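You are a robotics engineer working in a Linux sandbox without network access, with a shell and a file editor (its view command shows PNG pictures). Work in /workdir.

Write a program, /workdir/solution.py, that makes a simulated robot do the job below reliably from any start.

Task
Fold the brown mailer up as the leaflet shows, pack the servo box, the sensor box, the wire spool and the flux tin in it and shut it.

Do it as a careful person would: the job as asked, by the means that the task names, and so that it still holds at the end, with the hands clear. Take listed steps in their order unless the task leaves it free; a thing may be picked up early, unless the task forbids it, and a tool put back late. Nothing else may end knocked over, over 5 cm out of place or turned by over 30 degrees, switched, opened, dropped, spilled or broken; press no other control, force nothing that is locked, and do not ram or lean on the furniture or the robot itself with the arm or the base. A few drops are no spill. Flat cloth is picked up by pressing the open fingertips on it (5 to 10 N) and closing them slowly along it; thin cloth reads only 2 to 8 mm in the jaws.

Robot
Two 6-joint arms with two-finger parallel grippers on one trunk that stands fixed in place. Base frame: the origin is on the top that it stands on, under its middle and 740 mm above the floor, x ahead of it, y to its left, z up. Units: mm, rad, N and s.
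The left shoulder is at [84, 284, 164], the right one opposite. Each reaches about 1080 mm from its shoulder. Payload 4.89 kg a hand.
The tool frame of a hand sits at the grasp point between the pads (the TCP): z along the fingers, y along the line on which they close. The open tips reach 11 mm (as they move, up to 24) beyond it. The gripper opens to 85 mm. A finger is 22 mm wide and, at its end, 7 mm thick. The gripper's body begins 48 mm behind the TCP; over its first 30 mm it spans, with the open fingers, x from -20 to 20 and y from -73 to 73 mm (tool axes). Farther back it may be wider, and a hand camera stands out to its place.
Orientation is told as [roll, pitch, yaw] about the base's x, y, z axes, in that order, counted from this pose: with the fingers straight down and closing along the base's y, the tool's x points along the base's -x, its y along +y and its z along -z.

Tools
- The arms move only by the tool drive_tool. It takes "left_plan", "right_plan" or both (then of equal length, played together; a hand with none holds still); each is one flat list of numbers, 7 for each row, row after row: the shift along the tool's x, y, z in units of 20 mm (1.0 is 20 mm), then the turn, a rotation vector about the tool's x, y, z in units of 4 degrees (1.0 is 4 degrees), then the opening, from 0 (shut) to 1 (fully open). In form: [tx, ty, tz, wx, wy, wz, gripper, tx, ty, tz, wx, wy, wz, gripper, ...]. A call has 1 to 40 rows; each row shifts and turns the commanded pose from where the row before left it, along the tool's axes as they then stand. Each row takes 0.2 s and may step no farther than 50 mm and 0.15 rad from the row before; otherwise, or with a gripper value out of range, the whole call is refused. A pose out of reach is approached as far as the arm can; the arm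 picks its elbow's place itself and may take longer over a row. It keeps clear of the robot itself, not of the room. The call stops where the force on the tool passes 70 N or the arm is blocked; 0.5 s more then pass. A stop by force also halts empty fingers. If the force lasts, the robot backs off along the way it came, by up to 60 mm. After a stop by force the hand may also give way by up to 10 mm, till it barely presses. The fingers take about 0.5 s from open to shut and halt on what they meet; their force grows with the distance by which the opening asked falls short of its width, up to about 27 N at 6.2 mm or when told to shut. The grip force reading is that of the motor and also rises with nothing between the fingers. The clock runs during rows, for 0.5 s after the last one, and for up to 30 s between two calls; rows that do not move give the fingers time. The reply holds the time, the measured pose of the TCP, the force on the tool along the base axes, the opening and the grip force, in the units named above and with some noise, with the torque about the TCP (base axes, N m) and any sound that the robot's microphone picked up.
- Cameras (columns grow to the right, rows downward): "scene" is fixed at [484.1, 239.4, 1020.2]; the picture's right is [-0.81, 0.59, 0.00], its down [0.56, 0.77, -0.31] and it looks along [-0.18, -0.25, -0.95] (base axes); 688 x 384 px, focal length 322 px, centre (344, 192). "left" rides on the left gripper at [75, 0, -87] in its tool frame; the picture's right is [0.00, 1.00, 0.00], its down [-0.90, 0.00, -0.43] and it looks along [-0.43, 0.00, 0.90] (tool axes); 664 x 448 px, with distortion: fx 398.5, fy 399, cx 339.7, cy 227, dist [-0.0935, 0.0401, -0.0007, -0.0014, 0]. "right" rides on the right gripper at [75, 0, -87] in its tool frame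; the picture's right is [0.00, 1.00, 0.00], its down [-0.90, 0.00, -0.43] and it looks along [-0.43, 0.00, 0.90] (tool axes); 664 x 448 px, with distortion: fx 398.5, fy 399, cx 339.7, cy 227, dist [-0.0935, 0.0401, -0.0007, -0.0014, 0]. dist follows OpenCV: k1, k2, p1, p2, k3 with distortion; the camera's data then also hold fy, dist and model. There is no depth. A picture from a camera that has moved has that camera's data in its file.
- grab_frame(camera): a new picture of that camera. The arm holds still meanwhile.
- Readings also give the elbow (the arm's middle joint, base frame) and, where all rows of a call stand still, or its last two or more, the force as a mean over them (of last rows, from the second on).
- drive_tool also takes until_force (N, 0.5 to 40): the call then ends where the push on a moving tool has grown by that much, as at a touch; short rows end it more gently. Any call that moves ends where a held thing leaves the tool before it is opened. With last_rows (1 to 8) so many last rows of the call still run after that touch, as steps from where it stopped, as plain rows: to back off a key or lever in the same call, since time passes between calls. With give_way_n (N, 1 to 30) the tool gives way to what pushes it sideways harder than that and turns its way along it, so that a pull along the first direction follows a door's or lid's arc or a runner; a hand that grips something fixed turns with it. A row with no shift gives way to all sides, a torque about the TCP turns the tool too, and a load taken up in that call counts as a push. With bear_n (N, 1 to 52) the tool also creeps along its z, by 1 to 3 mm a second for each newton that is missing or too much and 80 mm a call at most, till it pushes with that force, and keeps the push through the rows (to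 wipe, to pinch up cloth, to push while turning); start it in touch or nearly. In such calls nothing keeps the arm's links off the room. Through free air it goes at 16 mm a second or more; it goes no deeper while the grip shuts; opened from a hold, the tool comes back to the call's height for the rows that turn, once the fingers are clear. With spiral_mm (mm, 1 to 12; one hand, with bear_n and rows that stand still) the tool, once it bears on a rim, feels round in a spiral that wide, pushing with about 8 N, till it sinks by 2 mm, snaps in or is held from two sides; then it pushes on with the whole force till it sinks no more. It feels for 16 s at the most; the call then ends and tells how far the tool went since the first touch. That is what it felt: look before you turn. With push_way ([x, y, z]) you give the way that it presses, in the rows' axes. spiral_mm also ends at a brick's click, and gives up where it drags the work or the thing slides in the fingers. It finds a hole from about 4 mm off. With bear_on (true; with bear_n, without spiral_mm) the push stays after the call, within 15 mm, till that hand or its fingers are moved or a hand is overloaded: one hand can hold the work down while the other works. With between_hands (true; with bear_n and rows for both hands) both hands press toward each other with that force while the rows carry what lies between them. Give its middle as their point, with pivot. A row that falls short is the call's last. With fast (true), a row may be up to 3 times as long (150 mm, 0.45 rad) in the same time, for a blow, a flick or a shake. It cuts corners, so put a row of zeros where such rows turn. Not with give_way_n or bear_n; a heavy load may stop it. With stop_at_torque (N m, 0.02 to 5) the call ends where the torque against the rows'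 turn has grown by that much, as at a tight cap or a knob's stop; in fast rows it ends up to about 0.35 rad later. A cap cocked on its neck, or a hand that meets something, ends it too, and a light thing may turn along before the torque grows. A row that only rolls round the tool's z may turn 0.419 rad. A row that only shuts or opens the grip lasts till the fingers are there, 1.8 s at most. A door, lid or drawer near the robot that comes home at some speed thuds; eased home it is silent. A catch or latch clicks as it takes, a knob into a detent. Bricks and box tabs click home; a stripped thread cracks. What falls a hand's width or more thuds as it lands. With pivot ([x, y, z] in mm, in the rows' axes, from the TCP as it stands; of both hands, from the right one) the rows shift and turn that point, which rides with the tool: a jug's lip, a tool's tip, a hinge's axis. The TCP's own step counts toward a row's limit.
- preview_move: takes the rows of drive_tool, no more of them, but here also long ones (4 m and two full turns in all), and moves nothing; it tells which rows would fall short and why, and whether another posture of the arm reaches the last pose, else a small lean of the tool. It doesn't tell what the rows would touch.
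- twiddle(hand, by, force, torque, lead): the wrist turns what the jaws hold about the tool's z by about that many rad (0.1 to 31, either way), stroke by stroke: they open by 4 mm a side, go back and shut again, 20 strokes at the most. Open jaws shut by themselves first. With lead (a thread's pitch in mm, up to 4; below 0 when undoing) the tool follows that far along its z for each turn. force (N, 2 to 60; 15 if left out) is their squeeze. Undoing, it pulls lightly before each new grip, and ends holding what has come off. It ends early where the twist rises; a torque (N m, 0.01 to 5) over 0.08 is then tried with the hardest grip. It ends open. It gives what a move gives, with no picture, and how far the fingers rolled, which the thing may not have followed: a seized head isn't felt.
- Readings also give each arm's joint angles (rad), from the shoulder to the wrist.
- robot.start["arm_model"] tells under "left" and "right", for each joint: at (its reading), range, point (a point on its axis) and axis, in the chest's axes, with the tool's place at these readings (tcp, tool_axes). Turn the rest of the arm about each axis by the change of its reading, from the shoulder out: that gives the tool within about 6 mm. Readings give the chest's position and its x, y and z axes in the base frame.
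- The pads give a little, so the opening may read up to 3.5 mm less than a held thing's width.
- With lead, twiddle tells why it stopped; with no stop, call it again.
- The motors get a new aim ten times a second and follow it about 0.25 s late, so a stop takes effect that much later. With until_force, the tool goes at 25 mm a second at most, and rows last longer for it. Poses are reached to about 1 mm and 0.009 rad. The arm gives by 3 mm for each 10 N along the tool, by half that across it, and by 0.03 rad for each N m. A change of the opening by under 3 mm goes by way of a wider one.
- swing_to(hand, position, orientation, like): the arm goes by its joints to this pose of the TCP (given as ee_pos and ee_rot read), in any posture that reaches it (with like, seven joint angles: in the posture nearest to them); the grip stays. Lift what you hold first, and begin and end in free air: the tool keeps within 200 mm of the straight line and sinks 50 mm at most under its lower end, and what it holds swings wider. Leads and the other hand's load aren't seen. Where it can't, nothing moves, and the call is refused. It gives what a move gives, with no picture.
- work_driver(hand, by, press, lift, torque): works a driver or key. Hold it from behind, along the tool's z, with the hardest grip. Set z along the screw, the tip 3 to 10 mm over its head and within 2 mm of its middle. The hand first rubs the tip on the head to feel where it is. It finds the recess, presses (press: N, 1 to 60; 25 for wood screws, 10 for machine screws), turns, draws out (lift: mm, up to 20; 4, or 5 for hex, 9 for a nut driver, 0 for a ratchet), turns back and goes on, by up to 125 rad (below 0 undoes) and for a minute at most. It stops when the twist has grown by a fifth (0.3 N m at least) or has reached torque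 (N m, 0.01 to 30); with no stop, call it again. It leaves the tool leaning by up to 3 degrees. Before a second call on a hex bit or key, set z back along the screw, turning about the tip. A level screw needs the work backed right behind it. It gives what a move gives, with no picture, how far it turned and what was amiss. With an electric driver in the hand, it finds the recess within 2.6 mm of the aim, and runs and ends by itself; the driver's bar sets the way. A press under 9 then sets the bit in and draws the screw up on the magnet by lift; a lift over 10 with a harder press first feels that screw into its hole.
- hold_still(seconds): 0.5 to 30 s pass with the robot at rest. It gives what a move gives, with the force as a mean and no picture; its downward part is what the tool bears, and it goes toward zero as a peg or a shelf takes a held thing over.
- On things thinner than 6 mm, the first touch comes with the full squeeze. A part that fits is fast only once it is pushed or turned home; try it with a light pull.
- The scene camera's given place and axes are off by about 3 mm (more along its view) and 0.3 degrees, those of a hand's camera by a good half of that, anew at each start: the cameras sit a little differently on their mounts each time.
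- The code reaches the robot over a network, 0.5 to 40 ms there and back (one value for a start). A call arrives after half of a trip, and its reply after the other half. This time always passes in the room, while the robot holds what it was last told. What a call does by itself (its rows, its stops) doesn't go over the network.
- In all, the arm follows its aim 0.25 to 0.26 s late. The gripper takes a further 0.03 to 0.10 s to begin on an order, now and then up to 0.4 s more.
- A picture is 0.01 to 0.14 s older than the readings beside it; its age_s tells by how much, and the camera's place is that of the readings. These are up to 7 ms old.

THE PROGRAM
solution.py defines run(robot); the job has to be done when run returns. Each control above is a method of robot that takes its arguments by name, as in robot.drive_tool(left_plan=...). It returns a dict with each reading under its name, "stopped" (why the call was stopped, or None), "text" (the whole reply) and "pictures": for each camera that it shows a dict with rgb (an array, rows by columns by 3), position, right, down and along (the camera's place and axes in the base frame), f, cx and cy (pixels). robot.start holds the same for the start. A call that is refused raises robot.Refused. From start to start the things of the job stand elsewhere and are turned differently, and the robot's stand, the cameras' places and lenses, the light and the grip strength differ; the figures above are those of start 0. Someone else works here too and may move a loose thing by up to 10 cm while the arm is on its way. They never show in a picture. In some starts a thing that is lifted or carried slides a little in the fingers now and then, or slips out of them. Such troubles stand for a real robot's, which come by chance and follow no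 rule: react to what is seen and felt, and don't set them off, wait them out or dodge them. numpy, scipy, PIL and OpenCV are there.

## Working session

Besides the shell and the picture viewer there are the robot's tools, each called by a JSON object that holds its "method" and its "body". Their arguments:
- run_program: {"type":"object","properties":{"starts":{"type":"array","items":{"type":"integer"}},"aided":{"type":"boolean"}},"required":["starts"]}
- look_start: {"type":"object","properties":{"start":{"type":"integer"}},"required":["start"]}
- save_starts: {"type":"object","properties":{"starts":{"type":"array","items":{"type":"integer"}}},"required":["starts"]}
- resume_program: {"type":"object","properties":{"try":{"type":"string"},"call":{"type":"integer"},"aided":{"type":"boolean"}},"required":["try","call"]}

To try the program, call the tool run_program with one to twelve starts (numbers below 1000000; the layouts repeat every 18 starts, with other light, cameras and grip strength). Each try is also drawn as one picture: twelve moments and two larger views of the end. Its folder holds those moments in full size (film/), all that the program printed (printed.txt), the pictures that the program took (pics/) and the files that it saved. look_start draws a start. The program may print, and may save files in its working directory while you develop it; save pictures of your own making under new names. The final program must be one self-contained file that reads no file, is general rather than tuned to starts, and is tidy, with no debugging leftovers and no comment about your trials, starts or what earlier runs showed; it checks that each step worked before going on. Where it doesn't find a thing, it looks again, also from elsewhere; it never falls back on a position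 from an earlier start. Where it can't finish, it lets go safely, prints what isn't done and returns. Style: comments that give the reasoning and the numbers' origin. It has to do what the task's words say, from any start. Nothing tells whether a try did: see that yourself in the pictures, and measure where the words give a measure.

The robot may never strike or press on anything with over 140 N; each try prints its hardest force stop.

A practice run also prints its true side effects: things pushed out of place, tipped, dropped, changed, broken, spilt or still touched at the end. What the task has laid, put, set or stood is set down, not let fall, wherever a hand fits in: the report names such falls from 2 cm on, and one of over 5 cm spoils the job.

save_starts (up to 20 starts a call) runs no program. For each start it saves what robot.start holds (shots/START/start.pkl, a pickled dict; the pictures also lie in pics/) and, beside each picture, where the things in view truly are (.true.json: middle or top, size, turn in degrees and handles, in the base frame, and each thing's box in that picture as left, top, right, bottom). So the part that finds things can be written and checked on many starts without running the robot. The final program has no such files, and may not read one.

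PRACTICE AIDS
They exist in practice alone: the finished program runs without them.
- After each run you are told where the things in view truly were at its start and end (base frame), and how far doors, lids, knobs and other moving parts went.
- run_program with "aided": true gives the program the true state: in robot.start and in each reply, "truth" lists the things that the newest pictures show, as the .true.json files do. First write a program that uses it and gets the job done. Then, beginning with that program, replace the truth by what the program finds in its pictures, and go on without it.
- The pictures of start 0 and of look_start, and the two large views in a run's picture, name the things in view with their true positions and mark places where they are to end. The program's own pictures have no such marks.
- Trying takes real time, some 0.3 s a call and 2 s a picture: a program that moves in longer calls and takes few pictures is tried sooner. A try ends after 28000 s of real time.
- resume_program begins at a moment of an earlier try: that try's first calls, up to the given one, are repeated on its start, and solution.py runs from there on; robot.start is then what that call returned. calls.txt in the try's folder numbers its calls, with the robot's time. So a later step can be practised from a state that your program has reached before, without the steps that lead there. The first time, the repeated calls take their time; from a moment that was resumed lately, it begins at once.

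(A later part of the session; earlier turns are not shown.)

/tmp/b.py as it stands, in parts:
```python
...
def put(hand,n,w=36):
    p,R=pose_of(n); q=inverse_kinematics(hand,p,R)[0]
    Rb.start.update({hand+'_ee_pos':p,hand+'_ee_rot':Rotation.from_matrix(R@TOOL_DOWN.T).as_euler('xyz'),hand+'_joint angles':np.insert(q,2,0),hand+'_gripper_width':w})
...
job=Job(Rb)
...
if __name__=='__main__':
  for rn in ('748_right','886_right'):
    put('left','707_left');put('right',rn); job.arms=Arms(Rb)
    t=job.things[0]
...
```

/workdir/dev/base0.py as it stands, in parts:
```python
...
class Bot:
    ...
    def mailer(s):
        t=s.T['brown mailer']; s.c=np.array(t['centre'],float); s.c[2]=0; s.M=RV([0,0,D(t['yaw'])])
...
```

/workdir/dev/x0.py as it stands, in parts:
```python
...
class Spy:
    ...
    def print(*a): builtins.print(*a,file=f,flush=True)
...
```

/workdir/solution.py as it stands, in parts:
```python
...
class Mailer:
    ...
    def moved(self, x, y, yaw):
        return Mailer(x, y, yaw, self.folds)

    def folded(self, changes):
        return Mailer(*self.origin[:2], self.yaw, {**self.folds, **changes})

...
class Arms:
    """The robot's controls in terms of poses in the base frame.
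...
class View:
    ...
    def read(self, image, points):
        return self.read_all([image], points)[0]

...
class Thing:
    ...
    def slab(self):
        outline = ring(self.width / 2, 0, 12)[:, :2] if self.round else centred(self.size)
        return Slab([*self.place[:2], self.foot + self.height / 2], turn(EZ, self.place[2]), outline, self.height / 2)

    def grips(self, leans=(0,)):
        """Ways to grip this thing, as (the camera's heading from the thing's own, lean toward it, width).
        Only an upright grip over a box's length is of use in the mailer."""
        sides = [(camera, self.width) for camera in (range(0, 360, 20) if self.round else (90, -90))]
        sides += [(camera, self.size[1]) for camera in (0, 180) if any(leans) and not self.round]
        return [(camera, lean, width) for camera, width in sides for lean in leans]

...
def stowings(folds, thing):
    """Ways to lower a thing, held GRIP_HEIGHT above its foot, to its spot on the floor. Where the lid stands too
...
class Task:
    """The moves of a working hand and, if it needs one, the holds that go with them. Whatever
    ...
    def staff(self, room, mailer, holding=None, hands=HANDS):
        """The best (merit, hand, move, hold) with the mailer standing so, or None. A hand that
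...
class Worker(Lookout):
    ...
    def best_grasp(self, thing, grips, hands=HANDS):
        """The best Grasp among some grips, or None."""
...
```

View /tmp/sheet.png

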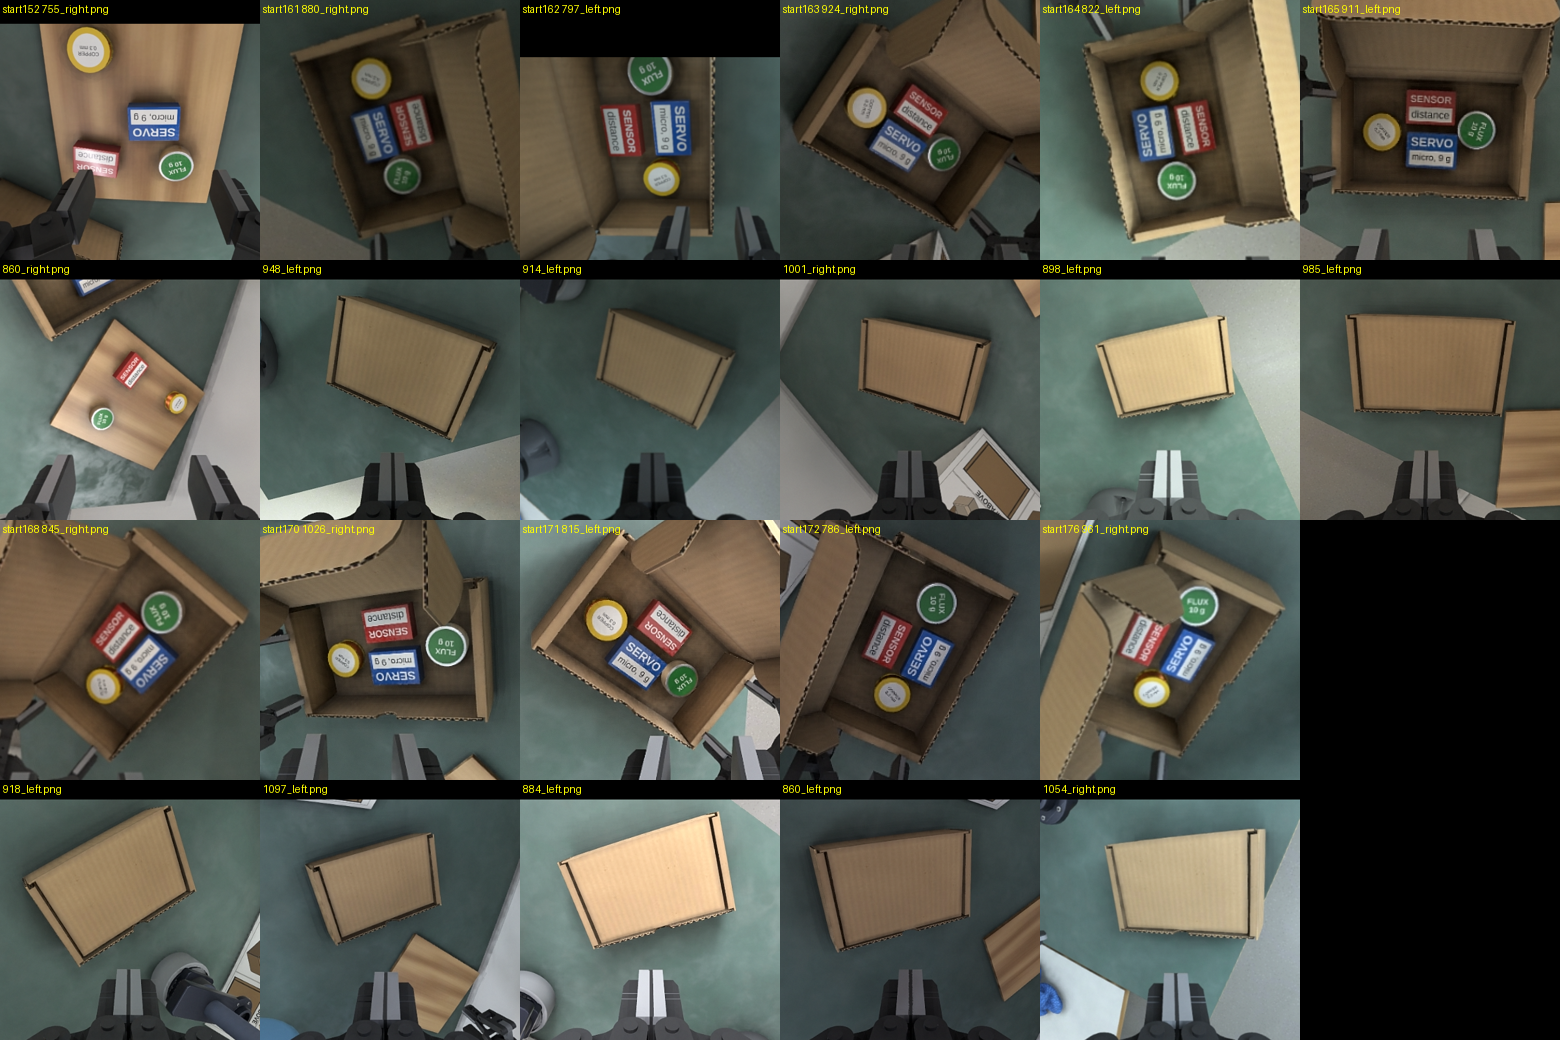

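View /workdir/runs/071_start152/film.png

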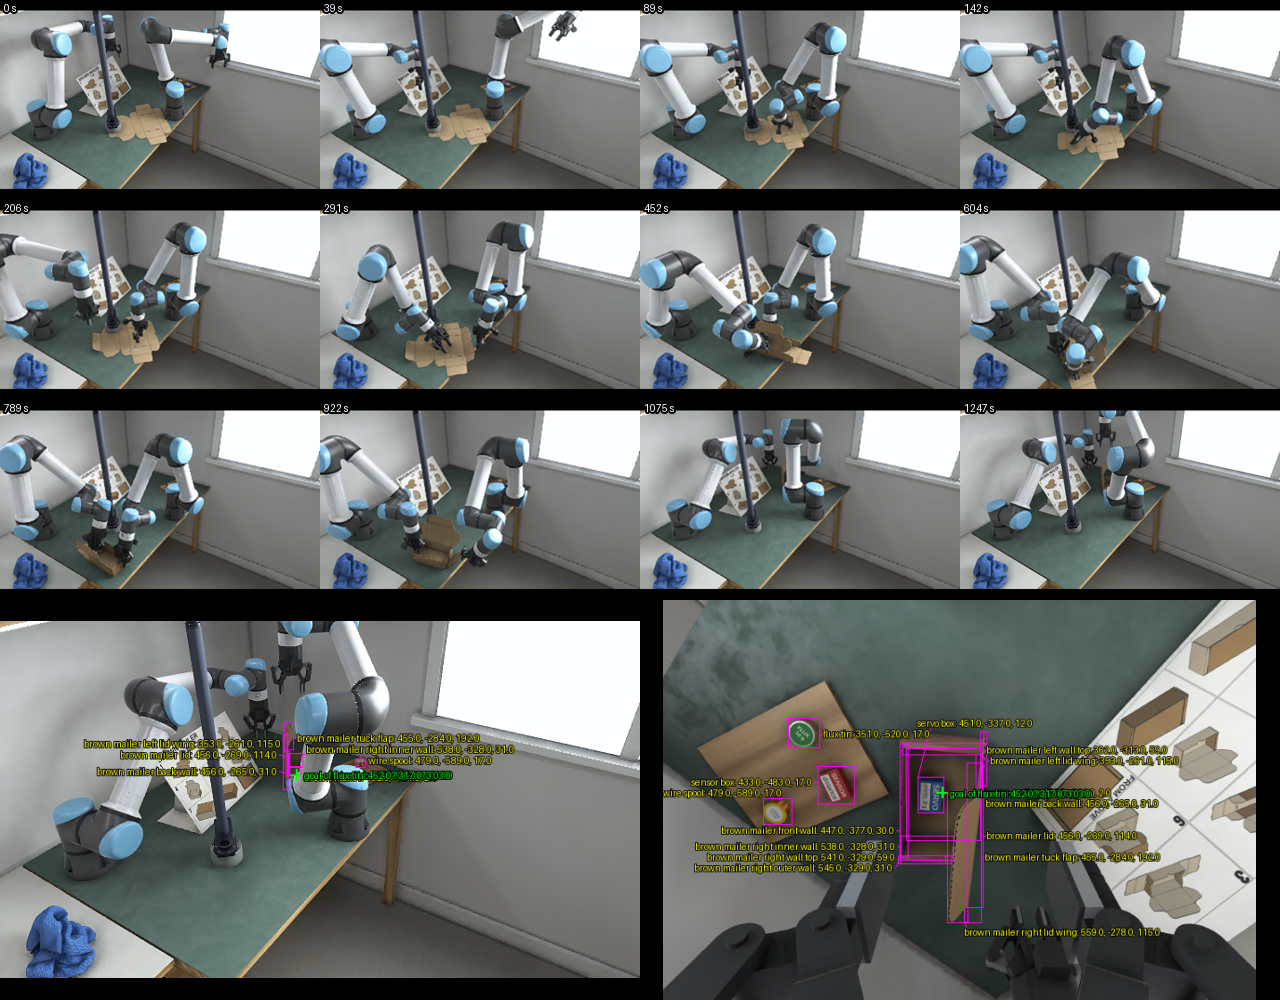

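```bash
cd /workdir && cat > /tmp/f.py <<'EOF'
__name__='x'
exec(open('/tmp/b.py').read())
put('left','707_left');put('right','886_right'); job.arms=Arms(Rb)
t=job.things[1]; M=job.mailer.moved(452,-321,-5)
for lid in (5,2,0,-5,-10,-22):
    job.mailer=M.folded({'lid':float(lid),'tuck':24.,'back':91.3})
    task=Task(stowings(job.mailer.folds,t),fetch_from=t.slab().origin)
    print(lid,'stow',bool(task.staff(job.room,job.mailer,None,['right'])),'grasp',bool(job.best_grasp(t,t.grips(),['right'])))
EOF
timeout 90 python3 /tmp/f.py | tail -6; cmp solution.py dev/solution_071.py && echo same
```

```text
5 stow False grasp True
2 stow False grasp True
0 stow False grasp True
-5 stow True grasp True
-10 stow True grasp True
-22 stow True grasp True
same
```

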